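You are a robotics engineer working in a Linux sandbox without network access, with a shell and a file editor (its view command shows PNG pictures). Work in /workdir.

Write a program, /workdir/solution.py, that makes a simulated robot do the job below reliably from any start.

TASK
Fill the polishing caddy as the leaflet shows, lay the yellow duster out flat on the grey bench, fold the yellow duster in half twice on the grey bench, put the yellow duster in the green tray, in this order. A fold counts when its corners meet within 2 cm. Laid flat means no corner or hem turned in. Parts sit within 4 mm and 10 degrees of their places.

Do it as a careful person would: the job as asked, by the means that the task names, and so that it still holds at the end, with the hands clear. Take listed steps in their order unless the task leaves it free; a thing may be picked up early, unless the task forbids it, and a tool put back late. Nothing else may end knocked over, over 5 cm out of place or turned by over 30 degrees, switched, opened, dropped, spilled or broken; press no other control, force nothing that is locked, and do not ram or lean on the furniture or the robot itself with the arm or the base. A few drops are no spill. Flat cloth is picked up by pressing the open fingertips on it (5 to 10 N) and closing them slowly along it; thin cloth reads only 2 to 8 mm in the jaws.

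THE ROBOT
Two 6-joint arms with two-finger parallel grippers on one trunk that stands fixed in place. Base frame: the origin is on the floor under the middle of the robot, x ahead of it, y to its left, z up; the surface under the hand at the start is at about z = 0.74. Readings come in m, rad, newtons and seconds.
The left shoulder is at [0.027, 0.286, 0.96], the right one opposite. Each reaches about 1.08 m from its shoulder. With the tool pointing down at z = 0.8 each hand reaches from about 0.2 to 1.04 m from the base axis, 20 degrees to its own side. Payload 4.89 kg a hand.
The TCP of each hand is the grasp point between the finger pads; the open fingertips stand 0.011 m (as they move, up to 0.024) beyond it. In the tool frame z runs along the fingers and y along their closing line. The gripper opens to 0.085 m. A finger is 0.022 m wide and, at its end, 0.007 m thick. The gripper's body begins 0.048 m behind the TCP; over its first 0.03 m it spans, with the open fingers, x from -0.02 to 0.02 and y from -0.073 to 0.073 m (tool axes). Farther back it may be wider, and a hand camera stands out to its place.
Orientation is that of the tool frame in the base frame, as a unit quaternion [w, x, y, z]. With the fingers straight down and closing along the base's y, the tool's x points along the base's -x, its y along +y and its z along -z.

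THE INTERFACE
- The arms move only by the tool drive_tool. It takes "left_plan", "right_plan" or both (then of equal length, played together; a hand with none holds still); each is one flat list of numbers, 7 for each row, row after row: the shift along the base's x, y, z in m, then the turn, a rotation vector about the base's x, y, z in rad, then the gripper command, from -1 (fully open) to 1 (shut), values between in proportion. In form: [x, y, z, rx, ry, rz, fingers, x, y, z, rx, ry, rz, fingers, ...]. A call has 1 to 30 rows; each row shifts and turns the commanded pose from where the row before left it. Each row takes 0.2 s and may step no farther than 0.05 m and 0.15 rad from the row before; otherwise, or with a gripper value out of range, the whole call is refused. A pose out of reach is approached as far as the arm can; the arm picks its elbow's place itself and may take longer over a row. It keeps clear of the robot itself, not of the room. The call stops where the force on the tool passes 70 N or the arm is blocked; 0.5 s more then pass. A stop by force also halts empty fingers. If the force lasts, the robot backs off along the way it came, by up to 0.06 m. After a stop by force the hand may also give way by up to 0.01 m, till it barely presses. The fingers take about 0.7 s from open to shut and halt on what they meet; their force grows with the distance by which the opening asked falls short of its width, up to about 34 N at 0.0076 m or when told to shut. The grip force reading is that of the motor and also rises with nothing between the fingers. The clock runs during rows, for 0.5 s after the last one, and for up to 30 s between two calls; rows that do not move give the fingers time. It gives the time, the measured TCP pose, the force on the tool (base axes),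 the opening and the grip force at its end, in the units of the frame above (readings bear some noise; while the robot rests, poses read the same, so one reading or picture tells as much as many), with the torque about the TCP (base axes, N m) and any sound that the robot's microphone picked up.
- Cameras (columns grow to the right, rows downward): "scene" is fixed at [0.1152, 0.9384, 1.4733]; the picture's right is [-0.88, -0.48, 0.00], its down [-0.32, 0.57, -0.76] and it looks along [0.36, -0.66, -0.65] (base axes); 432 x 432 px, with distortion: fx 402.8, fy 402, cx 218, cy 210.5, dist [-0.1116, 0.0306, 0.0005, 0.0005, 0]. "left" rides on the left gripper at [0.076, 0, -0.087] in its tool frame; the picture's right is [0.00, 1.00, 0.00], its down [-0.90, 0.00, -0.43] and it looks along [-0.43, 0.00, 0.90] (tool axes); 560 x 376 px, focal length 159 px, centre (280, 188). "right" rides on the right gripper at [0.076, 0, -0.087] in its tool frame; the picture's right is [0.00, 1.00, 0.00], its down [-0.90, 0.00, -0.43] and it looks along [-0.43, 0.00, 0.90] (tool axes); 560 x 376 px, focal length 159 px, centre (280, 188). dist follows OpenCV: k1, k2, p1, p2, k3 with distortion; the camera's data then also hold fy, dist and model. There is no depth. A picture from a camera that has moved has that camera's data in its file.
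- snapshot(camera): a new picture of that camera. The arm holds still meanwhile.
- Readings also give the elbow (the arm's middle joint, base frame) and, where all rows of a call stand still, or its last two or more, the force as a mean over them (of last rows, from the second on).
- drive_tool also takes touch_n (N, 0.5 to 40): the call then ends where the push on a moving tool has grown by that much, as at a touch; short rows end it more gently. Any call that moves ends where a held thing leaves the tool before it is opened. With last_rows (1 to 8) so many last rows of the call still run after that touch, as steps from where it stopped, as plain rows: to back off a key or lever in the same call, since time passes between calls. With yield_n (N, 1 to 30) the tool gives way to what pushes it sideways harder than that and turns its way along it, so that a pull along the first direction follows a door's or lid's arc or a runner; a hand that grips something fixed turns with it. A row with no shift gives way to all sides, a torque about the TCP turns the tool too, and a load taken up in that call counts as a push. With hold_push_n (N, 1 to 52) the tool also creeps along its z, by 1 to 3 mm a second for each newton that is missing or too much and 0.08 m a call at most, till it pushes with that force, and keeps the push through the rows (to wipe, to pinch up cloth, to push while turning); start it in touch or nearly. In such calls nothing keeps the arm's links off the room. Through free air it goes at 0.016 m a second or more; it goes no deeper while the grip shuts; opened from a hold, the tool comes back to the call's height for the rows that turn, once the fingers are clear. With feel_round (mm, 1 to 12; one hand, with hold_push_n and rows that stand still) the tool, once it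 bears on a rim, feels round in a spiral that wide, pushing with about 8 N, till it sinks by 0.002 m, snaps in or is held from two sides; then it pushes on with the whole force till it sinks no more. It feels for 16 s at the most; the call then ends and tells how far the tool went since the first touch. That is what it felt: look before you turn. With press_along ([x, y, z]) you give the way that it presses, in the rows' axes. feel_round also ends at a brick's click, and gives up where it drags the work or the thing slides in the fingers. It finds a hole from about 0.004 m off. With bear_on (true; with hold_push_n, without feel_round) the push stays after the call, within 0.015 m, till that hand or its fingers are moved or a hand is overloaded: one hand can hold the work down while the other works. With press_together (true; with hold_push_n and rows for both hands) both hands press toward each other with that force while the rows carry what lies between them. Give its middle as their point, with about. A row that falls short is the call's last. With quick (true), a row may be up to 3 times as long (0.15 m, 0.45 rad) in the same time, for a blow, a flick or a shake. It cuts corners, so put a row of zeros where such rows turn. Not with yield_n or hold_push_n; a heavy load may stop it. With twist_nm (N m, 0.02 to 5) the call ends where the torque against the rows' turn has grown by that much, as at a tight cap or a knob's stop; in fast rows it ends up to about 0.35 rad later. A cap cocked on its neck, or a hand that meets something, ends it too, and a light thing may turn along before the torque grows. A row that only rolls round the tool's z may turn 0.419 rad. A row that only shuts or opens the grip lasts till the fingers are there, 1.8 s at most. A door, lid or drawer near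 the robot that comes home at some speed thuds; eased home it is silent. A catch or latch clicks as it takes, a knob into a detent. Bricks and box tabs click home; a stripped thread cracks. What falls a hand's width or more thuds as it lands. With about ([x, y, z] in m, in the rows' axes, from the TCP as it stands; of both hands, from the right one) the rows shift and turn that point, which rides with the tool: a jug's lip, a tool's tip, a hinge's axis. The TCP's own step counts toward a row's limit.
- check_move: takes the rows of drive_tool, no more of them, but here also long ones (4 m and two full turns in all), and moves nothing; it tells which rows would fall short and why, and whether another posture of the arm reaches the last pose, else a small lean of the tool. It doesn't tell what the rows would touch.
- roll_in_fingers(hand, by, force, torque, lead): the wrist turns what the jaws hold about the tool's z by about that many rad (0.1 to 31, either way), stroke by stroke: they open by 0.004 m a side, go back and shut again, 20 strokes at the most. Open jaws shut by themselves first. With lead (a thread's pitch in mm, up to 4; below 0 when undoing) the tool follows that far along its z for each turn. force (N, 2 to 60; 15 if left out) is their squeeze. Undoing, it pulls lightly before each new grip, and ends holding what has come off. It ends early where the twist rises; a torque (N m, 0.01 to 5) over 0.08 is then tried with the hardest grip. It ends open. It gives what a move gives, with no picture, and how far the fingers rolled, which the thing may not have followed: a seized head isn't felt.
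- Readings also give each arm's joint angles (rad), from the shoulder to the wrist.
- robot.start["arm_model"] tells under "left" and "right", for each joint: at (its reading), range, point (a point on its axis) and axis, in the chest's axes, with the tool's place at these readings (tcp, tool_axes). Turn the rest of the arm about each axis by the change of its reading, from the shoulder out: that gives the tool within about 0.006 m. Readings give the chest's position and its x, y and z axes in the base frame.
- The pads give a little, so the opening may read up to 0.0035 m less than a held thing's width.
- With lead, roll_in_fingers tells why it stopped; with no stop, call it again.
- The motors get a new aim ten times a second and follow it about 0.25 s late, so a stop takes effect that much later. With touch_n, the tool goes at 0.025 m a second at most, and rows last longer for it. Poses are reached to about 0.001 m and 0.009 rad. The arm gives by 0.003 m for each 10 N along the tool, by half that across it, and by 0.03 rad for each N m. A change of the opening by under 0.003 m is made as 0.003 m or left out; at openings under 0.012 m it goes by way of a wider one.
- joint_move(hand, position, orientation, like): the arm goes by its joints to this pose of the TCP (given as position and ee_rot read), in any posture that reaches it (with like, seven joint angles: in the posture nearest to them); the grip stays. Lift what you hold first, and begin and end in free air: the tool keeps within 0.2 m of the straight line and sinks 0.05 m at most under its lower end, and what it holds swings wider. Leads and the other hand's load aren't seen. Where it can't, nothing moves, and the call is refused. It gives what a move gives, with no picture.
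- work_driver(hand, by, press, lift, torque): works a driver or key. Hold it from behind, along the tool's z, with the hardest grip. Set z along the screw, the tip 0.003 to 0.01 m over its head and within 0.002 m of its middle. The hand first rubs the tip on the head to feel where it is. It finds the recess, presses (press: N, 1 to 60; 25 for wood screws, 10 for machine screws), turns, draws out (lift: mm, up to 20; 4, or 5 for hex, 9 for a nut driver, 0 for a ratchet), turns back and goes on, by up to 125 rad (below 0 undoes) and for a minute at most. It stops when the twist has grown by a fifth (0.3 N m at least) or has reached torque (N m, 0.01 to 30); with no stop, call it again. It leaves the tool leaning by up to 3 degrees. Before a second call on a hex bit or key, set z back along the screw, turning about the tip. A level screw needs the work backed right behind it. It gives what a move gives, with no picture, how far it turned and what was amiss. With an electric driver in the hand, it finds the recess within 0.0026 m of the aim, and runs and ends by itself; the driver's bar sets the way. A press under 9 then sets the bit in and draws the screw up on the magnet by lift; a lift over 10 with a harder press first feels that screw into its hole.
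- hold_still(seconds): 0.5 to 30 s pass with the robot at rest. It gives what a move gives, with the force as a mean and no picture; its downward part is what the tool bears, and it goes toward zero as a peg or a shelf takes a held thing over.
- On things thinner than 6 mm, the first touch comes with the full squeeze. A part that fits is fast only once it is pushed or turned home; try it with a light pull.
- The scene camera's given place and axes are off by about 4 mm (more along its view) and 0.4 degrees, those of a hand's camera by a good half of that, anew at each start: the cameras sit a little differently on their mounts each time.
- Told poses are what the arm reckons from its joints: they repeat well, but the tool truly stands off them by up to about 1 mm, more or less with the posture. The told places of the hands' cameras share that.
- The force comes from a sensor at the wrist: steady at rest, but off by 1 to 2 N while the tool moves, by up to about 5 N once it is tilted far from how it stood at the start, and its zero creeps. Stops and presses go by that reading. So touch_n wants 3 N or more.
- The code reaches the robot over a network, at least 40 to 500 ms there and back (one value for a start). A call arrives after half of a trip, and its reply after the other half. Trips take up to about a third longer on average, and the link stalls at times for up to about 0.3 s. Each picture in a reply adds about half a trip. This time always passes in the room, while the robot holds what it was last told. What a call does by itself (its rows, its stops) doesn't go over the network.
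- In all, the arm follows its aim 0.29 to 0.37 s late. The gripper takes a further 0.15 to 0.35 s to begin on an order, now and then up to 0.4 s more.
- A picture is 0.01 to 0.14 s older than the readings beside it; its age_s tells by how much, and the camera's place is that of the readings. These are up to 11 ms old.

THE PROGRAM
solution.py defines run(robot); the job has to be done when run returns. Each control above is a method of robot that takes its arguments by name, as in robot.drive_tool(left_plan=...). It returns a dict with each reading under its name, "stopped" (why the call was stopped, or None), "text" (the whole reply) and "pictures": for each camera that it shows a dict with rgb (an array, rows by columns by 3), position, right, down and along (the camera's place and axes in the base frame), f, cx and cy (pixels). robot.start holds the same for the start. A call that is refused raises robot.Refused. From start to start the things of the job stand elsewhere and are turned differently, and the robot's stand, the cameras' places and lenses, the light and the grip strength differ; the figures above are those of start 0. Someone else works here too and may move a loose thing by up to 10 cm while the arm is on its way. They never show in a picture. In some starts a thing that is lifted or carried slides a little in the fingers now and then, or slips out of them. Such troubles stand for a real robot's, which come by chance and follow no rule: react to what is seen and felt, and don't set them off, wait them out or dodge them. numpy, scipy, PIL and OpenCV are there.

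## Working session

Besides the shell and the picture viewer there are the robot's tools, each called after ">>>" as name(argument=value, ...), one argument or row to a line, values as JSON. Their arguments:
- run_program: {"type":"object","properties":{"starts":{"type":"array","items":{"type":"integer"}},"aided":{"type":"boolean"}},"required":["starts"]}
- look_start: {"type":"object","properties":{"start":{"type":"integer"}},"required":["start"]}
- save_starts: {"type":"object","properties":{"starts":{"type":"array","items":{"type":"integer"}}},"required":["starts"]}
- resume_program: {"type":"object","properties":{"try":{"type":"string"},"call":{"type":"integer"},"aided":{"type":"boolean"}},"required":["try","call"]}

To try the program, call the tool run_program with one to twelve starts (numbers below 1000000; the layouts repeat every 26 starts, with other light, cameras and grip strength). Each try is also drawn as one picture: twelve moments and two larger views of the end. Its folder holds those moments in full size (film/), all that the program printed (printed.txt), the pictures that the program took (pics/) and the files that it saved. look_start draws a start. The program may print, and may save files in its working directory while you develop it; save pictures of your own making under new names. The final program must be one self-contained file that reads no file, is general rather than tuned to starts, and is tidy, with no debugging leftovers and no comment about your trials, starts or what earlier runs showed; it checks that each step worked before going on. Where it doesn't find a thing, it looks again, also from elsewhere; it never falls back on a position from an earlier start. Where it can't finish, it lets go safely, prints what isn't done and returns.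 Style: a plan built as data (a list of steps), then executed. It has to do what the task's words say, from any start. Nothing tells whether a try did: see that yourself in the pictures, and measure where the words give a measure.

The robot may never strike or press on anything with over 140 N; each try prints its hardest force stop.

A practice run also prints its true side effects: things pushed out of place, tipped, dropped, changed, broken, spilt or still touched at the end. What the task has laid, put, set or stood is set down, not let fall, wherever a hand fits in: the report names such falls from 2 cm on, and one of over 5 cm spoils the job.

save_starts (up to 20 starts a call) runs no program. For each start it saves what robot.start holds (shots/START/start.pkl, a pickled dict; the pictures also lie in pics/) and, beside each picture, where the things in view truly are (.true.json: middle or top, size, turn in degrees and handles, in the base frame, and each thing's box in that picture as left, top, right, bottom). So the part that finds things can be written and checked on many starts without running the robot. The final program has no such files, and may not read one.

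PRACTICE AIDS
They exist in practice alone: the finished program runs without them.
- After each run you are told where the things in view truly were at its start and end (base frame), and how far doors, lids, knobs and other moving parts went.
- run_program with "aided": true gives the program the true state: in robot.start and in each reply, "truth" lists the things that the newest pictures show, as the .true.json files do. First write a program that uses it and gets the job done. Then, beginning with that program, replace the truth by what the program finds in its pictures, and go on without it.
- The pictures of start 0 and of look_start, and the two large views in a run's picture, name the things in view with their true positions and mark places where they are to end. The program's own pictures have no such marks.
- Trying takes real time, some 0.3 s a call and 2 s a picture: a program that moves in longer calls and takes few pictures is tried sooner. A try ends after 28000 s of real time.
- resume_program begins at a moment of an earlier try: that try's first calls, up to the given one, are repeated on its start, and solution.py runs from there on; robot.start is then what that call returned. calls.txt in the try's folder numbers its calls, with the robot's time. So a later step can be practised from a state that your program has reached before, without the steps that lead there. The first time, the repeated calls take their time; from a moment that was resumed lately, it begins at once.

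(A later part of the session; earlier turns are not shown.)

View /workdir/view/a.png

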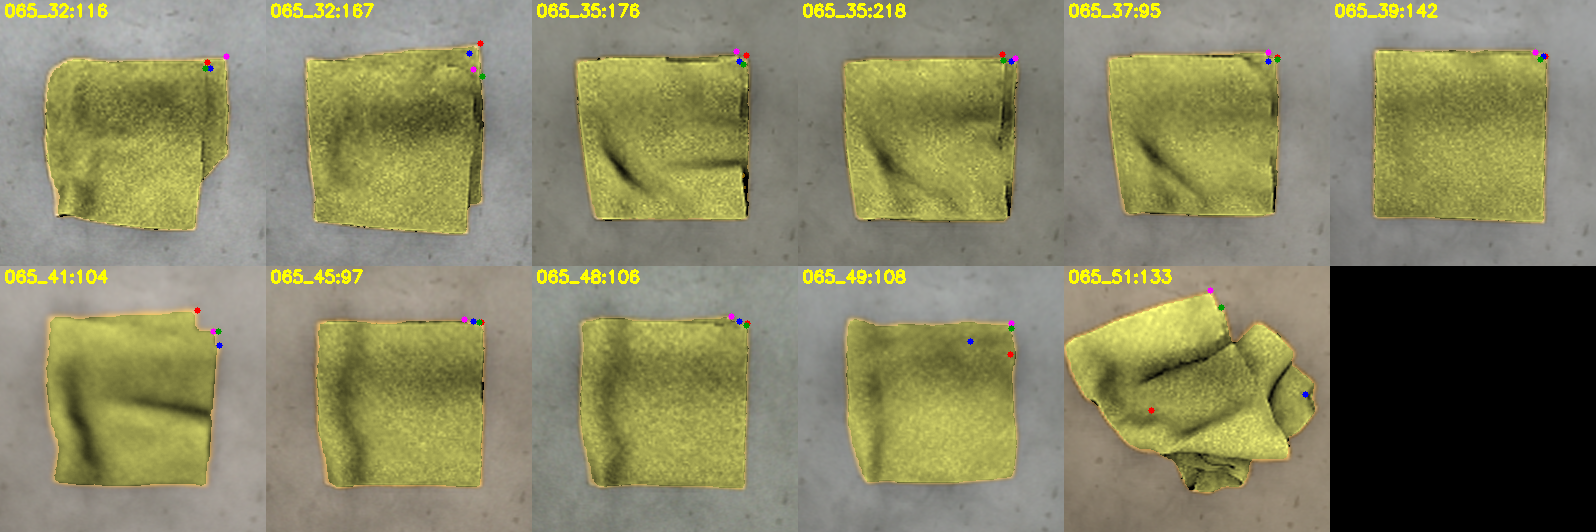

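```bash
cd /workdir && wc -l src/*.py && cat src/p3_duster.py
```

```text
  324 src/p0_core.py
  251 src/p1_sight.py
  307 src/p2_caddy.py
  541 src/p3_duster.py
   61 src/p4_plan.py
 1484 total


SIDE = 0.318
CLOTH_Z = 0.742
SHUT_Z = 0.766
TRAY_SIDE = 0.23
TRAY_Z = 0.762
LEFTWARD = {"left": 1, "right": -1}
AHEAD, LEFT = np.eye(2)
SCOOPS = ((0.28, 0.022), (0.5, 0.022), (0.35, 0.028))
FAR_CORNERS = {hand: AHEAD + LEFT * side for hand, side in LEFTWARD.items()}


def closing_along(way, usual=-0.95):
    """Fingers down and closing along a level direction, turned as near to the usual yaw as that allows."""
    return tool(usual + wrap(bearing(way) - math.pi / 2 - usual, math.pi))


def leaning(axes, way, lean):
    """The same axes with the wrist leaning toward a level direction."""
    return turn(np.cross(UP, at(way, 0)), lean) @ axes


def by_fingertips(xy, z, way, lean):
    """The pose of a shut hand that closes along a level direction and leans that way, with its fingertips here."""
    axes = leaning(closing_along(way), way, lean)
    return at(xy, z) - axes[:, 2] * tip_reach(0), axes


class Outline:
    """The duster as seen from above: its edge, a point every millimetre, and the rectangle round it."""

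    def __init__(self, grid, mask):
        contour = max(cv2.findContours(mask, cv2.RETR_EXTERNAL, cv2.CHAIN_APPROX_NONE)[0], key=cv2.contourArea)
        edge = ndimage.gaussian_filter1d(grid.place(contour[:, 0, ::-1]), 1.5, axis=0, mode="wrap")
        run = np.r_[0, np.linalg.norm(np.diff(edge, axis=0), axis=1).cumsum()]
        self.edge = np.array([np.interp(np.arange(0, run[-1], 0.001), run, values) for values in edge.T]).T
        self.share = cv2.contourArea(contour) * grid.cell ** 2 / SIDE ** 2
        inside = ndimage.distance_transform_edt(cv2.drawContours(np.zeros_like(mask), [contour], 0, 1, -1))
        self.core = grid.place(np.unravel_index(inside.argmax(), inside.shape))
        centre, size, degrees = cv2.minAreaRect(np.float32(self.edge * 1000))
        yaw = wrap(math.radians(degrees), math.pi / 2)
        swapped = round((math.radians(degrees) - yaw) / (math.pi / 2)) % 2
        self.box = Box(np.array(centre) / 1000, yaw, np.array(size[::-1] if swapped else size) / 1000)

    def tip(self, way, reach=40):
        """The point that stands out most in a direction, and the two directions in which the edge leaves it."""
        index = np.argmax(self.edge @ way)
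        arms = [unit(self.edge[(index + step) % len(self.edge)] - self.edge[index]) for step in (-reach, reach)]
        return self.edge[index], *sorted(arms, key=lambda arm: arm @ (way + 0.4 * AHEAD))

    def far_corners(self, share=0.33, lengths=(0.22, 0.36), level=0.8, bulge=0.06):
        """The two corners ahead, if the duster lies open this far, with its edge this straight between them."""
        tips = {h: self.tip(FAR_CORNERS[h])[0] for h in HANDS}
        chord = tips["left"] - tips["right"]
        beyond = ((self.edge - tips["left"]) @ heading(bearing(chord) - math.pi / 2)).max()
        if (self.share > share and lengths[0] < np.linalg.norm(chord) < lengths[1] and unit(chord)[1] > level
                and beyond < bulge and min(tip[0] for tip in tips.values()) > self.edge[:, 0].min() + 0.1):
            return tips

    def far_hem(self):
        return self.far_corners(0.57, (0.24, 0.34), 0.88, 0.022)

    def fits(self, size, short, long, blunt):
        """Whether it is a rectangle of this size, within the given slack for its sides and its corners."""
        gaps = np.linalg.norm(self.edge - self.box.corners()[:, None], axis=-1).min(1)
        excess = self.box.size - size
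        return bool(np.all((excess > -np.array(short)) & (excess < long)) and gaps.max() < blunt)

    def is_open(self, blunt=0.04):
        return self.fits(SIDE, 0.01, 0.012, blunt)

    def is_halved(self):
        return self.fits((SIDE / 2, SIDE), 0.008, (0.009, 0.012), 0.014)

    def is_quartered(self, slack=0.0):
        return self.fits(SIDE / 2, 0.01, np.array((0.015, 0.012)) + slack, 0.016 + slack)


class DusterWork:
    """Lays the duster flat between the board and the tray, folds it and puts it in the tray."""

    def __init__(self, arms, layout):
        self.arms, self.layout = arms, layout
        self.origin = self.tray = self.tray_home = None

    def spot(self, ahead, left):
        """A place on the bench, from the middle of the working space's front edge."""
        return self.origin + (ahead, left)

    def stand_by(self, hand, ahead=0.05, aside=0.4):
        """Takes a hand up and out to its own side; aside first if the other arm is over it."""
        arms = self.arms
        arms.rise(hand, 0.95)
        if arms.place(hand)[2] < 0.94:
            arms.go(hand, (arms.place(hand) + at(0.12 * LEFT * LEFTWARD[hand], 0),))
            arms.rise(hand, 0.95)
        arms.go(hand, (at(self.spot(ahead, aside * LEFTWARD[hand]), 1.0), DOWN, FULL_GAP))

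    def find_tray(self):
        """The rim of the tray."""
        arms = self.arms
        arms.rise("left", 0.95)
        for aside in (0.6, 0.75, 0.45):
            spot = self.layout.board.centre + (-0.02, aside)
            for z, reach, yaws in ((1.05, 0.35, np.arange(-45, 45, 3.0)), (1.0, 0.2, np.arange(-45, 45, 0.75))):
                view = arms.look_down_on("left", spot, z, gap=FULL_GAP)
                grid = Grid(spot - reach, spot + reach, reach / 180)
                green = view.sample(view.match("green"), grid.points(TRAY_Z))
                tray, fit = find_box(grid, green, (TRAY_SIDE, TRAY_SIDE), np.radians(yaws))
                spot = tray.centre
                if fit < 0.25:
                    break
            else:
                self.tray = tray
                return tray
        raise Trouble("the tray was not found")

    def slide_tray(self, tray, goal):
        """Slides the tray over the bench by its near wall."""
        arms = self.arms
        wall = (0.0015 - TRAY_SIDE / 2, 0)
        z = TRAY_Z - 0.011 + tip_reach(0)
        arms.move("left", (at(tray.place(wall), 0.9), tool(tray.yaw - math.pi / 2), 0.022), (at(tray.place(wall), z + 0.02),))
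        arms.go("left", (at(tray.place(wall), z),), touch_n=4)
        arms.go("left", (None, None, 0.0), (None,))
        held = arms.gap("left") > 0.0008 and arms.place("left")[2] < z + 0.004
        if held:
            steps = [Box(tray.centre + share * (goal.centre - tray.centre), tray.yaw + share * (goal.yaw - tray.yaw), tray.size)
                     for share in (0.25, 0.5, 0.75, 1)]
            arms.go("left", *[(at(box.place(wall), z), tool(box.yaw - math.pi / 2)) for box in steps], step=0.02, spin=0.08)
        arms.open("left", gap=0.022)
        arms.rise("left", 0.95)
        return held

    def find_space(self):
        """Finds the bench's front edge beside the board, where the working space begins."""
        corners = self.layout.board.corners()
        self.origin = spot = np.array([corners[:, 0].min(), corners[:, 1].max() + 0.185])
        self.stand_by("right")
        self.arms.rise("left", 0.95)
        view = self.arms.look_down_on("left", spot, 1.0, gap=FULL_GAP)
        grid = Grid(spot - (0.14, 0.17), spot + (0.1, 0.17), 0.001)
        beyond = view.sample(view.match("floor") - view.match("bench"), grid.points(BENCH_Z)).mean(1).cumsum()
        if beyond.max() < 5:
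            raise Trouble("the bench's edge was not found")
        self.origin = np.array([grid.xy[beyond.argmax(), 0, 0], spot[1]])

    def make_room(self):
        """Slides the tray until it stands square beside the working space and leaves it wide enough for the flat duster."""
        self.find_space()
        goal = Box(self.spot(0.15, 0.24 + TRAY_SIDE / 2), 0, (TRAY_SIDE, TRAY_SIDE))
        for _ in range(5):
            tray = self.find_tray()
            if np.abs(tray.corners() - goal.corners()).max() < 0.03:
                return
            if self.slide_tray(tray, goal):
                self.tray_home = self.tray_home or tray
        raise Trouble("there is no room for the duster")

    def return_tray(self):
        for _ in range(5):
            if self.tray_home is None:
                return
            tray = self.find_tray()
            if np.linalg.norm(tray.corners() - self.tray_home.corners(), axis=1).max() < 0.015:
                self.tray_home = None
            else:
                self.slide_tray(tray, self.tray_home)
        raise Trouble("the tray is not back in its place")

    def outline_in(self, view, low, high):
        grid = Grid(np.maximum(low, self.spot(0.002, -9)), high, 0.001)
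        mask = np.uint8(view.sample(view.match("duster"), grid.points(CLOTH_Z)) > 0.5)
        return Outline(grid, mask) if mask.sum() > 2000 else None

    def outline(self, hand="left", places=((0.135, 0, 1.03), (0.17, 0.3, 1.1), (0.17, -0.2, 1.1))):
        """The duster from above, looked for from each place in turn."""
        self.arms.rise(hand, 0.95)
        for ahead, left, z in places:
            view = self.arms.look_down_on(hand, self.spot(ahead, left), z, gap=FULL_GAP)
            shape = self.outline_in(view, self.spot(0, left - 0.42), self.spot(ahead + 0.24, left + 0.42))
            if shape and (abs(shape.core[1] - view.place[1]) < 0.22 or len(places) == 1):
                return shape
        raise Trouble("the duster was not found")

    def pinch(self, spots, gap):
        """Presses the open fingertips on the cloth and shuts them along it; spots hold a place and axes for each hand."""
        arms = self.arms
        arms.travel({h: [(at(xy, 0.88), axes, gap), (at(xy, 0.756 + tip_reach(gap)),)] for h, (xy, axes) in spots.items()})
        arms.follow({h: [(at(xy, BENCH_Z + 0.005),)] for h, (xy, _) in spots.items()}, touch_n=4)
        closing = [(None, None, opening) for opening in np.linspace(gap, 0, math.ceil(gap / 0.015) + 1)]
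        arms.follow({h: [(None,), (None,), *closing, (None,)] for h in spots}, hold_push_n=7)
        return self.tighten(*spots)

    def tighten(self, *hands):
        """Lifts the shut fingers a little; those that halted on the loose cloth with little force are shut anew."""
        arms = self.arms
        eased = {h: 0.004 * (arms.state[h + "_grasp_force"] < 16) for h in hands}
        arms.follow({h: [(arms.place(h) + 0.003 * UP,), (arms.place(h) + 0.005 * UP, None, eased[h]),
                         (arms.place(h) + 0.003 * UP, None, 0.0), (None,), (None,), (arms.place(h) + 0.014 * UP,), (None,)]
                     for h in hands})
        return self.holds(*hands)

    def holds(self, *hands):
        return all(self.arms.asked[h] == 0 and self.arms.gap(h) > 0.0012 for h in hands)

    def carry(self, paths):
        self.arms.travel(paths, step=0.03)
        if not self.holds(*paths):
            raise Trouble("the duster slipped out of the fingers")

    def release(self, *hands, gap=0.04):
        """Opens the fingers and draws them straight back."""
        arms = self.arms
        arms.open(*hands, gap=gap)
        back = {h: arms.place(h) - 0.04 * arms.axes(h)[:, 2] for h in hands}
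        arms.follow({h: [(back[h],), (at(back[h], 0.9), tool(yaw_of(arms.axes(h))))] for h in hands}, step=0.03)

    def leave(self, *hands, gap=0.04):
        """Lets go, clears the view and gives the duster's outline."""
        self.release(*hands, gap=gap)
        self.stand_by("right")
        return self.outline()

    def let_go(self):
        """Lays the duster down well within the bench if a hand still has it, and raises both hands."""
        arms = self.arms
        holding = [h for h in HANDS if self.holds(h)]
        for hand in HANDS:
            if hand not in holding:
                arms.open(hand, gap=0.04)
                self.stand_by(hand)
        if holding:
            middle = np.mean([arms.place(h)[:2] for h in holding], axis=0)
            spots = ((middle, 0.98), (self.spot(0.22, 0), 1.05), (self.spot(0.2, 0), 0.9), (self.spot(0.13, 0), 0.79))
            arms.follow({h: [(at(arms.place(h)[:2] - middle + xy, z),) for xy, z in spots] for h in holding}, step=0.03)
            self.release(*holding)
        for hand in holding:
            self.stand_by(hand)

    def hanging_length(self, yaw):
        """Turns the left hand, and gives how far the duster then seems to hang from it in the right hand's picture."""
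        self.carry({"left": [(None, tool(yaw))] + [(None,)] * 3})
        view = self.arms.look("right")
        aside, depth = np.meshgrid(np.arange(-0.14, 0.14, 0.002), np.arange(0.1, 0.5, 0.002))
        points = self.arms.place("left") + np.dstack([aside, 0 * aside, -depth])
        yellow = view.sample(view.match("duster in shade"), points) > 0.8
        labels, count = ndimage.label(yellow)
        if not count:
            raise Trouble("the duster does not hang from the hand")
        return depth[labels == np.bincount(labels[yellow]).argmax()].max() - tip_reach(0)

    def trail(self):
        """Draws the duster out to the left from the left hand, its lowest corner turned to the rear so that it lies free."""
        arms, start = self.arms, self.spot(0.15, -0.1)
        self.carry({"left": [(at(arms.place("left"), 1.05),), (at(start, 1.24),)]})
        arms.move("right", (at(start, 1.02) + (-0.06, -0.3, 0), tool(math.pi / 2, 1.1)))
        seeming, yaw = max((self.hanging_length(yaw), yaw) for yaw in np.linspace(-2.5, 2.5, 5))
        length = seeming - 0.02
        run = np.clip(length - 0.05, 0.05, 0.2)
        profile = ((0, 0.06), (0, 0.025), (0, 0.025), (0.1, -0.03), (0.1 + run, -0.03 - 0.9 * run))
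        self.carry({"left": [(at(start + LEFT * left, SHUT_Z + length + rise), tool(yaw)) for left, rise in profile]})
        return length

    def make_way(self, hand, spot):
        """Where the other hand waits with its corner near the spot that this hand goes to, it leans away."""
        arms, other = self.arms, "left" if hand == "right" else "right"
        if not self.holds(other):
            return
        tips = arms.fingertips(other)
        away, aside = tips[:2] - spot, heading(bearing(spot - SHOULDERS[hand]) - LEFTWARD[hand] * math.pi / 2)
        if np.linalg.norm(away) < 0.11 or away @ aside < 0.09:
            raise Trouble("the other hand is in the way")
        if np.linalg.norm(away) < 0.18:
            axes = leaning(tool(yaw_of(arms.axes(other))), away, 0.6)
            self.carry({other: [(tips + 0.006 * UP - axes[:, 2] * tip_reach(0), axes)]})

    def take_tips(self, ways):
        """Pinches, with each hand named, the corner that lies farthest in its direction."""
        for gap, inset, least in ((0.04, 0.006, 0.0017), (0.05, 0.012, 0.0017), (0.065, 0.016, 0.0)):
            shape = self.outline() if "left" in ways else self.outline("right", [(0.135, -0.14, 0.98)])
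            spots = {}
            for hand, way in ways.items():
                tip, along, across = shape.tip(way)
                inward = unit(across - along * (across @ along))
                width = (gap / 2 + inset) * math.tan(min(math.acos(np.clip(along @ across, -1, 1)), 1.3))
                spot = tip + along * (gap / 2 + inset) + inward * min(0.008 + inset, width / 2)
                spots[hand] = spot, closing_along(along, -0.95 * LEFTWARD[hand])
                self.make_way(hand, spot)
            if self.pinch(spots, gap) and min(self.arms.gap(h) for h in ways) > least:
                return
            self.release(*ways)
            if len(ways) > 1:
                self.stand_by("right")
        raise Trouble("the corner could not be pinched")

    def take_ends(self, shape):
        """Takes the corner that stands out most in the left hand, and the one that then trails last in the right."""
        level = (shape.edge[:, 0] > self.origin[0] + 0.03) & (np.abs(self.tray.outside(shape.edge) - 0.02) > 0.04)
        way = unit(max([shape.core + 0.001 * AHEAD, *shape.edge[level]] - shape.core, key=np.linalg.norm))
        for _ in range(3):
            self.take_tips({"left": way})
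            if self.trail() > 0.25:
                self.take_tips({"right": -LEFT})
                return
            self.release("left")
            self.stand_by("right")
            way = -LEFT
        raise Trouble("no corner came free")

    def spread(self, end, depth=None):
        """Lifts the duster in both hands, draws it taut and lays it on the bench toward the robot."""
        arms = self.arms
        yaws = {h: math.pi / 2 * (1 if h == "right" and yaw_of(arms.axes(h)) > -0.8 else -1) for h in HANDS}

        def abreast(span, *steps):
            splay = np.interp(span, (0.11, 0.2), (0.55, 0.2))
            return {h: [(at(self.spot(ahead, 0) + heading(angle) * LEFTWARD[h] * span / 2, z),
                         leaning(leaning(tool(yaws[h]), heading(angle) * LEFTWARD[h], splay), -AHEAD, 1.3 * max(ahead, 0)))
                        for ahead, z, angle in steps] for h in HANDS}

        apart, level = arms.place("left") - arms.place("right"), math.pi / 2
        self.carry(abreast(np.linalg.norm(apart) - 0.008, (0.16, 0.93, bearing(apart)),
                           (0.18, 1.0, (bearing(apart) + level) / 2), (0.2, 1.09, level)))
        arms.follow(abreast(0.43, (0.2, 1.09, level)), touch_n=3.5)
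        span = np.linalg.norm(arms.place("left") - arms.place("right")) - 0.008
        top = SHUT_Z + 0.015 + (depth or min(0.305, SIDE ** 2 / (span + 0.05) - 0.01))
        profile = ((0.2, 1.09), (0.31, 1.09), (0.31, top), (0.31, top), (0.21, top - 0.055),
                   (end, max(0.775, top - 0.265 + end)), (end, 0.775))
        self.carry(abreast(span, *((ahead, z, level) for ahead, z in profile)))
        return span

    def hem_spots(self, hem, inward, sideways):
        """A spot inside each corner of the far hem, and the direction from that hem into the cloth."""
        along = unit(hem["left"] - hem["right"])
        into = np.array([-along[1], along[0]])
        return {h: hem[h] + into * inward - along * LEFTWARD[h] * sideways for h in HANDS}, into

    def shake_out(self, hem):
        """Lays the duster down by its far corners, which then unfold over the bench's edge, and wipes it back up."""
        arms = self.arms
        spots, into = self.hem_spots(hem, 0.028, 0.014)
        if not self.pinch({h: (spots[h], closing_along(into, -math.pi / 2)) for h in HANDS}, 0.045):
            raise Trouble("the corners could not be pinched")
        self.spread(-0.03, SIDE - 0.048)
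        hem = self.leave(*HANDS, gap=0.045).far_corners(0.57, (0.22, 0.34), 0.88, 0.035)
        if hem:
            spots, _ = self.hem_spots(hem, 0.022, 0.03)
            span = np.linalg.norm(spots["left"] - spots["right"])
            arms.travel({h: [(at(spots[h], 0.88), DOWN, 0.03), (at(spots[h], 0.772),)] for h in HANDS})
            arms.follow({h: [(at(spots[h], 0.755),)] for h in HANDS}, touch_n=3)
            ends = {h: at(self.spot(SIDE - 0.01, LEFTWARD[h] * span / 2), arms.place(h)[2]) for h in HANDS}
            arms.follow({h: [(None,), (None,), (ends[h],)] for h in HANDS}, step=0.015, hold_push_n=4)
            self.release(*HANDS, gap=0.03)
            self.stand_by("right")

    def lay_flat(self):
        """Passes the duster from corner to corner until a whole hem lies free, and then shakes it out."""
        passed_on = False
        for rounds_left in range(16, -1, -1):
            shape = self.outline()
            if self.holds("right") and (passed_on or shape.far_corners() or not rounds_left):
                shape = self.leave("right")
            if shape.is_open():
                return
            if not rounds_left:
                break
            if shape.far_hem():
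                self.shake_out(shape.far_hem())
                continue
            passed_on = self.holds("right")
            if passed_on:
                self.take_tips({"left": AHEAD - 0.1 * LEFT})
            elif shape.far_corners():
                self.take_tips(FAR_CORNERS)
            else:
                self.take_ends(shape)
            self.spread(0.06)
            self.release("left")
        raise Trouble("the duster does not lie flat")

    def is_sharp(self, corner, inward):
        """Whether a corner of the square shows from close above as a sharp one."""
        view = self.arms.look_down_on("left", corner, 0.88, -math.pi / 2, FULL_GAP)
        near = self.outline_in(view, corner - 0.07, corner + 0.07)
        return bool(near) and np.dot(*near.tip(-inward, 15)[1:]) > -0.4

    def stroke(self, edge, inward, depth):
        """Strokes a curled edge outward with the shut fingers and presses it down."""
        arms, z, start = self.arms, BENCH_Z + 0.007 + tip_reach(0), edge + max(0.055, 0.025 + 2 * depth) * inward
        arms.move("left", (at(start, 0.88), DOWN, 0.0), (at(start, z),))
        arms.go("left", (at(edge + 0.014 * inward, z),), step=0.015)
        arms.go("left", (at(edge + 0.014 * inward, z - 0.012),), touch_n=4)
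        arms.rise("left", 0.88)

    def stretch(self, edge, inward, depth):
        """Presses the fingers on the cloth and opens them, so that one holds it while the other wipes over a curled edge."""
        arms, length = self.arms, np.clip(0.018 + 2 * depth, 0.048, 0.08)
        start = edge + length * inward
        arms.move("left", (at(start, 0.88), closing_along(inward), 0.0), (at(start, 0.762 + tip_reach(0)),))
        arms.go("left", (at(start, 0.755),), touch_n=3)
        z = arms.place("left")[2]
        wipe = [(at(start - inward * gap / 2, z), None, gap) for gap in np.arange(0.008, length + 0.002, 0.008)]
        arms.go("left", (None,), (None,), *wipe, (None,), (None,), hold_push_n=7)
        arms.rise("left", 0.88)

    def flatten(self, shape, corner):
        """Works on a corner until it is sharp; False if it stays curled."""
        inward, depth = unit(shape.box.centre - corner), np.linalg.norm(shape.edge - corner, axis=1).min()
        for remedy in (self.stroke, self.stretch):
            if depth < 0.016 and self.is_sharp(corner, inward):
                return True
            remedy(corner, inward, depth)
            depth = np.linalg.norm(self.outline().edge - corner, axis=1).min()
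        return depth < 0.016 and self.is_sharp(corner, inward)

    def smooth_corners(self):
        """Flattens every corner; shaking the duster out anew turns it over, and brings one that is tucked under on top."""
        for last in (False, False, False, True):
            shape = self.outline()
            sharp = all(self.flatten(shape, corner) for corner in shape.box.corners())
            shape = self.outline()
            if sharp and shape.is_open(0.016):
                return
            if shape.far_hem() and not last:
                self.shake_out(shape.far_hem())
            self.lay_flat()
        raise Trouble("a corner stays turned in")

    def fold_once(self):
        """Pinches the middle of both side hems, lifts till both halves hang together, and draws them down at a low slope."""
        shape = self.outline()
        if not shape.is_open():
            raise Trouble("the duster does not lie flat")
        box, gap = shape.box, 0.045
        half = box.size[1] / 2 - 0.014
        spots = {h: box.place((0, LEFTWARD[h] * half)) for h in HANDS}
        starts = {h: self.spot(0.305, LEFTWARD[h] * (half - 0.002)) for h in HANDS}
        if not self.pinch({h: (spots[h], closing_along(box.axes[0])) for h in HANDS}, gap):
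            raise Trouble("the duster could not be pinched")
        touch = CLOTH_Z + SIDE / 2 + 0.008
        profile = [(0, touch + 0.018, 0.2)] * 4 + [(0.05, touch - 0.024, 0.2), (0.12, touch - 0.034, 0.3),
                                                   (0.22, 0.785, 0.6), (0.245, 0.773, 0.6)]
        self.carry({h: [(at(spots[h], 0.86),), (at((spots[h] + starts[h]) / 2, touch + 0.02),)]
                    + [(at(starts[h] - AHEAD * run, z), leaning(closing_along(AHEAD), -AHEAD, lean)) for run, z, lean in profile]
                    for h in HANDS})
        if not self.leave(*HANDS, gap=0.022).is_halved():
            raise Trouble("the first fold is not even")

    def scoop(self, box, lean, depth, gap=0.04):
        """Slides the lower finger of the leaning left hand under the duster's left edge, and shuts the hand."""
        arms = self.arms
        axes = leaning(closing_along(box.axes[1]), box.axes[1], lean)
        toe = axes[:, 2] * tip_reach(gap) - axes[:, 1] * np.sign(axes[2, 1]) * (gap / 2 + 0.007)
        before, under = (box.place((0.002, box.size[1] / 2 + beyond)) for beyond in (0.012, -depth))
        arms.move("left", (at(before, 0.85) - toe, axes, gap), (at(before, BENCH_Z + 0.01) - toe,))
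        arms.go("left", (at(before, BENCH_Z - 0.01) - toe,), touch_n=3)
        arms.go("left", (at(under - toe[:2], arms.place("left")[2] - 0.0005),), step=0.012)
        arms.go("left", (None, None, 0.0), (None,))
        if self.tighten("left") and 0.0021 < arms.gap("left") < 0.008:
            return True
        self.release("left")
        return False

    def lead(self, box, profile):
        """Takes the left fingertips along a rectangle's middle; each point is (way to the left, height, lean)."""
        self.carry({"left": [by_fingertips(box.place((0.002, left)), z, box.axes[1], lean) for left, z, lean in profile]})

    def turn_end_over(self, box):
        """Lays the gripped left end on the right one; where a layer has stayed behind, lays it back and gives False."""
        held = box.local(self.arms.fingertips("left"))[1]
        arc = [(held * across, CLOTH_Z + held * up, lean)
               for across, up, lean in ((0.8, 0.53, 0.3), (0.53, 0.95, 0.0), (0.0, 1.04, -0.3), (-0.43, 0.88, -0.6))]
        self.lead(box, arc[:2])
        view = self.arms.look("left")
        corner = Grid((0.052, 0.125), (0.07, 0.148), 0.002)
        behind = np.dstack([box.place(corner.xy), np.full(corner.shape, CLOTH_Z)])
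        whole = view.sample(view.match("duster in shade"), behind).mean() < 0.3
        self.lead(box, arc[2:] + [(0.016 - held, 0.805, -0.8), (-0.014 - held, 0.76, -0.8)]
                  if whole else [arc[0], (held + 0.008, 0.752, 0.6)])
        self.release("left", gap=0.022)
        return whole

    def pat(self, box):
        """Presses the four corners down on each other with the shut fingers."""
        arms, spot = self.arms, box.place((box.size / 2 - 0.016) * (1, -1))
        arms.move("left", (at(spot, 0.88), DOWN, 0.0), (at(spot, 0.772 + tip_reach(0)),))
        arms.go("left", (at(spot, BENCH_Z - 0.005 + tip_reach(0)),), touch_n=4)
        arms.rise("left", 0.88)

    def fold_again(self):
        """Takes both layers by the middle of the left end and turns that end over."""
        self.stand_by("right", -0.03, 0.56)
        for lean, depth in SCOOPS:
            shape = self.outline()
            if not shape.fits((SIDE / 2, SIDE), 0.012, (0.009, 0.012), 0.025):
                raise Trouble("the first fold has not held")
            if self.scoop(shape.box, lean, depth) and self.turn_end_over(shape.box):
                self.pat(self.outline().box)
                if not self.outline().is_quartered():
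                    raise Trouble("the second fold is not even")
                return
        raise Trouble("both layers could not be gripped")

    def take_fold(self, box, gap):
        """Pins the folded duster with one fingertip, and draws the other over the bench against its last fold."""
        arms, way = self.arms, at(box.axes[1], 0)
        axes = leaning(closing_along(way), way, 0.15)
        middle = at(box.place((0.002, box.size[1] / 2 + 0.008 - gap / 2)), BENCH_Z) - axes[:, 2] * tip_reach(gap)
        arms.move("left", (middle + 0.12 * UP, axes, gap), (middle + 0.025 * UP,))
        arms.go("left", (middle - 0.005 * UP,), touch_n=4)
        closing = [(arms.place("left") - way * (gap - opening) / 2, None, opening) for opening in np.linspace(gap, 0, 4)]
        arms.go("left", (None,), (None,), *closing, (None,), hold_push_n=7)
        if self.tighten("left") and arms.gap("left") > 0.0023:
            return True
        self.release("left")
        return False

    def put_in_tray(self):
        """Takes the duster by its last fold and draws it over the rim, so low that its layers stay on each other."""
        tray = self.find_tray()
        for gap in (0.036, 0.04, 0.046):
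            box = self.outline().box
            if self.take_fold(box, gap):
                held = box.local(self.arms.fingertips("left"))[1]
                self.lead(tray, [(-0.19, 0.79, 0.5), (-0.13, 0.835, 0.4), (-0.008, 0.835, 0.4), (held - 0.013, 0.784, 0.5),
                                 (held + 0.003, 0.756, 0.6)])
                self.release("left", gap=0.022)
                self.pat(self.check_tray())
                return
        raise Trouble("the folded duster could not be gripped")

    def check_tray(self):
        tray = self.find_tray()
        shape = self.outline_in(self.arms.look("left"), tray.centre - 0.25, tray.centre + 0.25)
        if not shape or tray.outside(shape.edge).max() > 0:
            raise Trouble("the duster is not in the tray")
        if not shape.is_quartered(0.004):
            raise Trouble("the duster has not stayed folded")
        return shape.box
```

```bash
cd /workdir && cat src/p4_plan.py && cat dev/run_var.py && cat dev/mk.sh dev/mkfull.sh dev/mkfinal.sh && cat dev/exp39.py
```

```text
Step = collections.namedtuple("Step", "name action recover needs again")
LEAFLET_ORDER = (WOOL, TIN, CREAM, RED, BRUSH, OIL, POLISH)
TRIES = 7
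PATIENCE = 2400


def plan(caddy, duster):
    """The job. Each step checks its own result, and names the step it needs and the one to go back to if it fails."""
    find, check, room, back = "find the caddy", "check the caddy", "make room on the bench", "slide the tray back"
    flat, once, twice = "lay the duster flat", "fold the duster once", "fold the duster a second time"
    tray = "put the duster in the tray"
    return [
        Step(find, caddy.find_caddy, caddy.raise_hands, None, find),
        *(Step(f"put the {part.name} in the caddy", functools.partial(caddy.fill, part),
               functools.partial(caddy.let_go, part), find, None) for part in LEAFLET_ORDER),
        Step(check, caddy.check, caddy.raise_hands, find, None),
        Step(room, duster.make_room, duster.let_go, find, room),
        Step(flat, duster.lay_flat, duster.let_go, room, room),
        Step("smooth the duster's corners", duster.smooth_corners, duster.let_go, flat, None),
        Step(once, duster.fold_once, duster.let_go, flat, room),
        Step(twice, duster.fold_again, duster.let_go, once, room),
        Step(tray, duster.put_in_tray, duster.let_go, twice, room),
        Step(back, duster.return_tray, duster.let_go, find, back),
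        Step("check the duster in the tray", duster.check_tray, duster.let_go, tray, room),
        Step("take the hands away", caddy.raise_hands, caddy.raise_hands, None, None),
    ]


def attempt(name, action):
    """Whether an action came to its end; says why if it did not."""
    try:
        action()
    except (Trouble, ValueError, IndexError) as trouble:
        print(f"{name}: {trouble}")
        return False
    return True


def run(robot):
    arms = Arms(robot)
    caddy = CaddyWork(arms)
    steps = plan(caddy, DusterWork(arms, caddy.layout))
    names = [step.name for step in steps]
    done, failures, index = set(), collections.Counter(), 0
    while index < len(steps):
        step = steps[index]
        index += 1
        if step.needs and step.needs not in done:
            continue
        if attempt(step.name, step.action):
            done.add(step.name)
            continue
        attempt("letting go", step.recover)
        failures[step.name] += 1
        if step.again and failures[step.name] < TRIES and arms.state["time"] < PATIENCE:
            index = names.index(step.again)
            done -= set(names[index:])
    undone = [name for name in names if name not in done]
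    print("Not done: " + "; ".join(undone) + "." if undone else "The job is done.")
CAP=4200
def traced(robot,cls,names):
    for n in names:
        def w(f,n=n):
            def g(self,*a,**k):
                if _time.time()-robot.t0>CAP: raise RuntimeError('dev cap')
                if cls is DusterWork: robot.cloth=True
                robot.note('>',n,*[x.name if isinstance(x,Part) else (x.part.name,x.centre.round(3).tolist(),x.axis.round(2).tolist(),round(float(x.fit),2)) for x in a if isinstance(x,(Part,Pose))])
                try: r=f(self,*a,**k)
                except (Trouble,ValueError,IndexError) as t:
                    robot.note('!!',n,type(t).__name__ if not isinstance(t,Trouble) else '',t)
                    if n in BRIEF: brief(robot,n+' FAILED')
                    raise
                if isinstance(r,Outline):
                    robot.note('<',n,'box',r.box.centre,round(r.box.yaw,3),r.box.size,'share',round(r.share,3),'gaps',mm(np.linalg.norm(r.edge - r.box.corners()[:, None], axis=-1).min(1)),'hem',bool(r.far_hem()),'broad',bool(r.far_corners()))
                elif n=='find_tray':
                    t=robot.thing('green tray'); robot.note('<',n,r.centre,round(math.degrees(r.yaw),1),'true',t and (t['centre'],(t['yaw']+45)%90-45))
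                elif isinstance(r,Pose): robot.note('<',n,r.centre.round(3).tolist(),round(float(r.fit),2))
                elif isinstance(r,Box): pass
                elif r is not None: robot.note('<',n,r,*([robot.rd[h+'_finger_gap'] for h in HANDS] if n in('pinch','scoop','take_fold') else []))
                if n=='find_space': robot.note('origin',self.origin)
                if n in BRIEF: brief(robot,n)
                if n=='check': print('caddy t',round(robot.rd['time']),'real',round(_time.time()-robot.t0))
                return r
            g.__name__=n; return g
        setattr(cls,n,w(getattr(cls,n)))
BRIEF=('smooth_corners','fold_once','fold_again','put_in_tray','check_tray')
def brief(robot,tag):
    d=robot.thing('yellow duster')
    if d:
        o=np.array(d['own_corners']); D=sorted(round(1000*np.linalg.norm(o[i]-o[j])) for i in range(4) for j in range(i))
        print(tag,'t',round(robot.rd['time']),D[:2] if D[2]>200 and D[0]<200 else D[-1] if D[-1]<200 else D[:4]); robot.note('=',tag,d['lies_open'],d['top_z'],D,mm(o-o.mean(0)))
START=int(os.getcwd().split('start')[-1]) if 'start' in os.getcwd() else 0
cycle=[START]
def fold_again(self):
    global SCOOPS
    robot=self.arms.robot; cycle[0]+=1
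    SCOOPS=((0.28,0.022),(0.5,0.022),(0.35,0.028)) if cycle[0]%2 else ((0.5,0.022),(0.28,0.022),(0.35,0.028))
    self.stand_by("right", -0.03, 0.56)
    for lean, depth in SCOOPS:
        shape = self.outline()
        if not shape.fits((SIDE / 2, SIDE), 0.012, (0.009, 0.012), 0.025):
            raise Trouble("the first fold has not held")
        robot.note('scoop with',lean,depth)
        if self.scoop(shape.box, lean, depth) and self.turn_end_over(shape.box):
            s=self.outline(); brief(robot,f'flip{lean}')
            self.pat(s.box); s=self.outline(); brief(robot,f'pat q={s.is_quartered()} {mm(s.box.size)}')
            o=own(robot)
            if spread_of(o)>19:
                edge=s.box.place((0,-s.box.size[1]/2))
                self.stroke(edge,s.box.axes[1],0.02); s=self.outline(); brief(robot,f'stroke q={s.is_quartered()} {mm(s.box.size)}')
            if not s.is_quartered() or spread_of(own(robot))>24:
                raise Trouble("the second fold is not even")
            return
    raise Trouble("both layers could not be gripped")
DusterWork.fold_again=fold_again
_plan=plan
def plan(caddy,duster):
    def more():
        if _time.time()-caddy.arms.robot.t0<CAP-1000: raise Trouble('dev: once more')
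    steps=_plan(caddy,duster)
    return steps[:-3]+[Step('more',more,duster.let_go,'put the duster in the tray','make room on the bench')]+steps[-3:]
_run=run
def run(robot):
    robot=Spy(robot); robot.cloth=False
    traced(robot,CaddyWork,['advance','shift','examine','take','insert','is_seated','let_go','check'])
    traced(robot,DusterWork,['find_space','find_tray','slide_tray','outline','outline_in','pinch','let_go','hanging_length','trail','take_tips','take_ends','spread','shake_out','is_sharp','stroke','stretch','lay_flat','smooth_corners','fold_once','fold_again','scoop','take_fold','pat','turn_end_over','put_in_tray','check_tray'])
    try: _run(robot)
    except RuntimeError as e: print('CAP',e)
    print('end t',round(robot.rd['time']),'real',round(_time.time()-robot.t0))
#!/bin/bash
cd /workdir; cat src/p0_core.py src/p1_sight.py src/p2_caddy.py $(ls src/p3_*.py 2>/dev/null) dev/devlog.py dev/cl2.py dev/$1.py > solution.py && python -c "import solution"
#!/bin/bash
cd /workdir; cat src/p0_core.py src/p1_sight.py src/p2_caddy.py src/p3_duster.py src/p4_plan.py dev/devlog.py dev/cl2.py dev/${1:-run_full}.py > solution.py && python -c "import solution"
#!/bin/bash
cd /workdir; cat src/p0_core.py src/p1_sight.py src/p2_caddy.py src/p3_duster.py src/p4_plan.py > solution.py && python -c "import solution" && wc -l solution.py
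def toe_pose(box,inward,z,lean,gap):
    axes=leaning(closing_along(box.axes[1]),box.axes[1],lean)
    toe=axes[:,2]*tip_reach(gap)-axes[:,1]*np.sign(axes[2,1])*(gap/2+0.007)
    return at(box.place((0.002,box.size[1]/2-inward)),z)-toe,axes
def run(robot):
    robot=Spy(robot); a=resumed(robot); d=DusterWork(a,None); h='left'
    d.origin=np.array([0.445,0.097]); d.stand_by('right')
    V=[(0.4,0.045,[[(12,0,0.4)]]),
       (0.2,0.06,[[(5,0,0.2)],[(15,14,0.3)],[(28,8,0.6)]]),
       (0.4,0.06,[[(7,0,0.4)],[(17,12,0.5)],[(28,6,0.7)]]),
       (0.05,0.06,[[(5,0,0.05)],[(13,14,0.2)],[(26,8,0.6)]]),
       (0.65,0.045,[[(10,0,0.65)],[(22,0,0.65)]]),
       (0.25,0.06,[[(10,0,0.25)],[(22,0,0.25)],[(26,12,0.5)]])]
    for lean,gap,stages in V:
        s=d.outline(); box=s.box; o=own(robot); print('--',lean,gap,stages,'box',mm(box.size),'left corners',mm([c for c in o if c[1]>box.centre[1]]))
        p,ax=toe_pose(box,-0.012,0.83,lean,gap)
        a.move(h,(p,ax,gap),toe_pose(box,-0.012,BENCH_Z+0.01,lean,gap))
        a.go(h,toe_pose(box,-0.012,BENCH_Z-0.01,lean,gap),touch_n=3)
        z=BENCH_Z+a.place(h)[2]-toe_pose(box,-0.012,BENCH_Z,lean,gap)[0][2]-0.0005; print('z',mm(z))
        for st in stages:
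            a.go(h,*[toe_pose(box,i/1000,z+u/1000,l,gap) for i,u,l in st],step=0.012); robot.snapshot(camera=h); print('  snap',robot.k,a.state['left_wrist_force'])
        a.go(h,(None,None,0.0),(None,)); ok=d.tighten(h); print('  gap',a.gap(h))
        if ok:
            held=box.local(a.fingertips(h))[1]
            d.lead(box,[(0.095,0.805,0.3),(0.064,0.856,0.0)]); robot.snapshot(camera=h); print('  mid',robot.k,mm(held),mm([c for c in own(robot) if c[1]>box.centre[1]]))
            d.lead(box,[(0.095,0.805,0.3),(held+0.012,0.754,0.6)])
        d.release(h,gap=0.03)
    s=d.outline(); print(mm(s.box.size))
```

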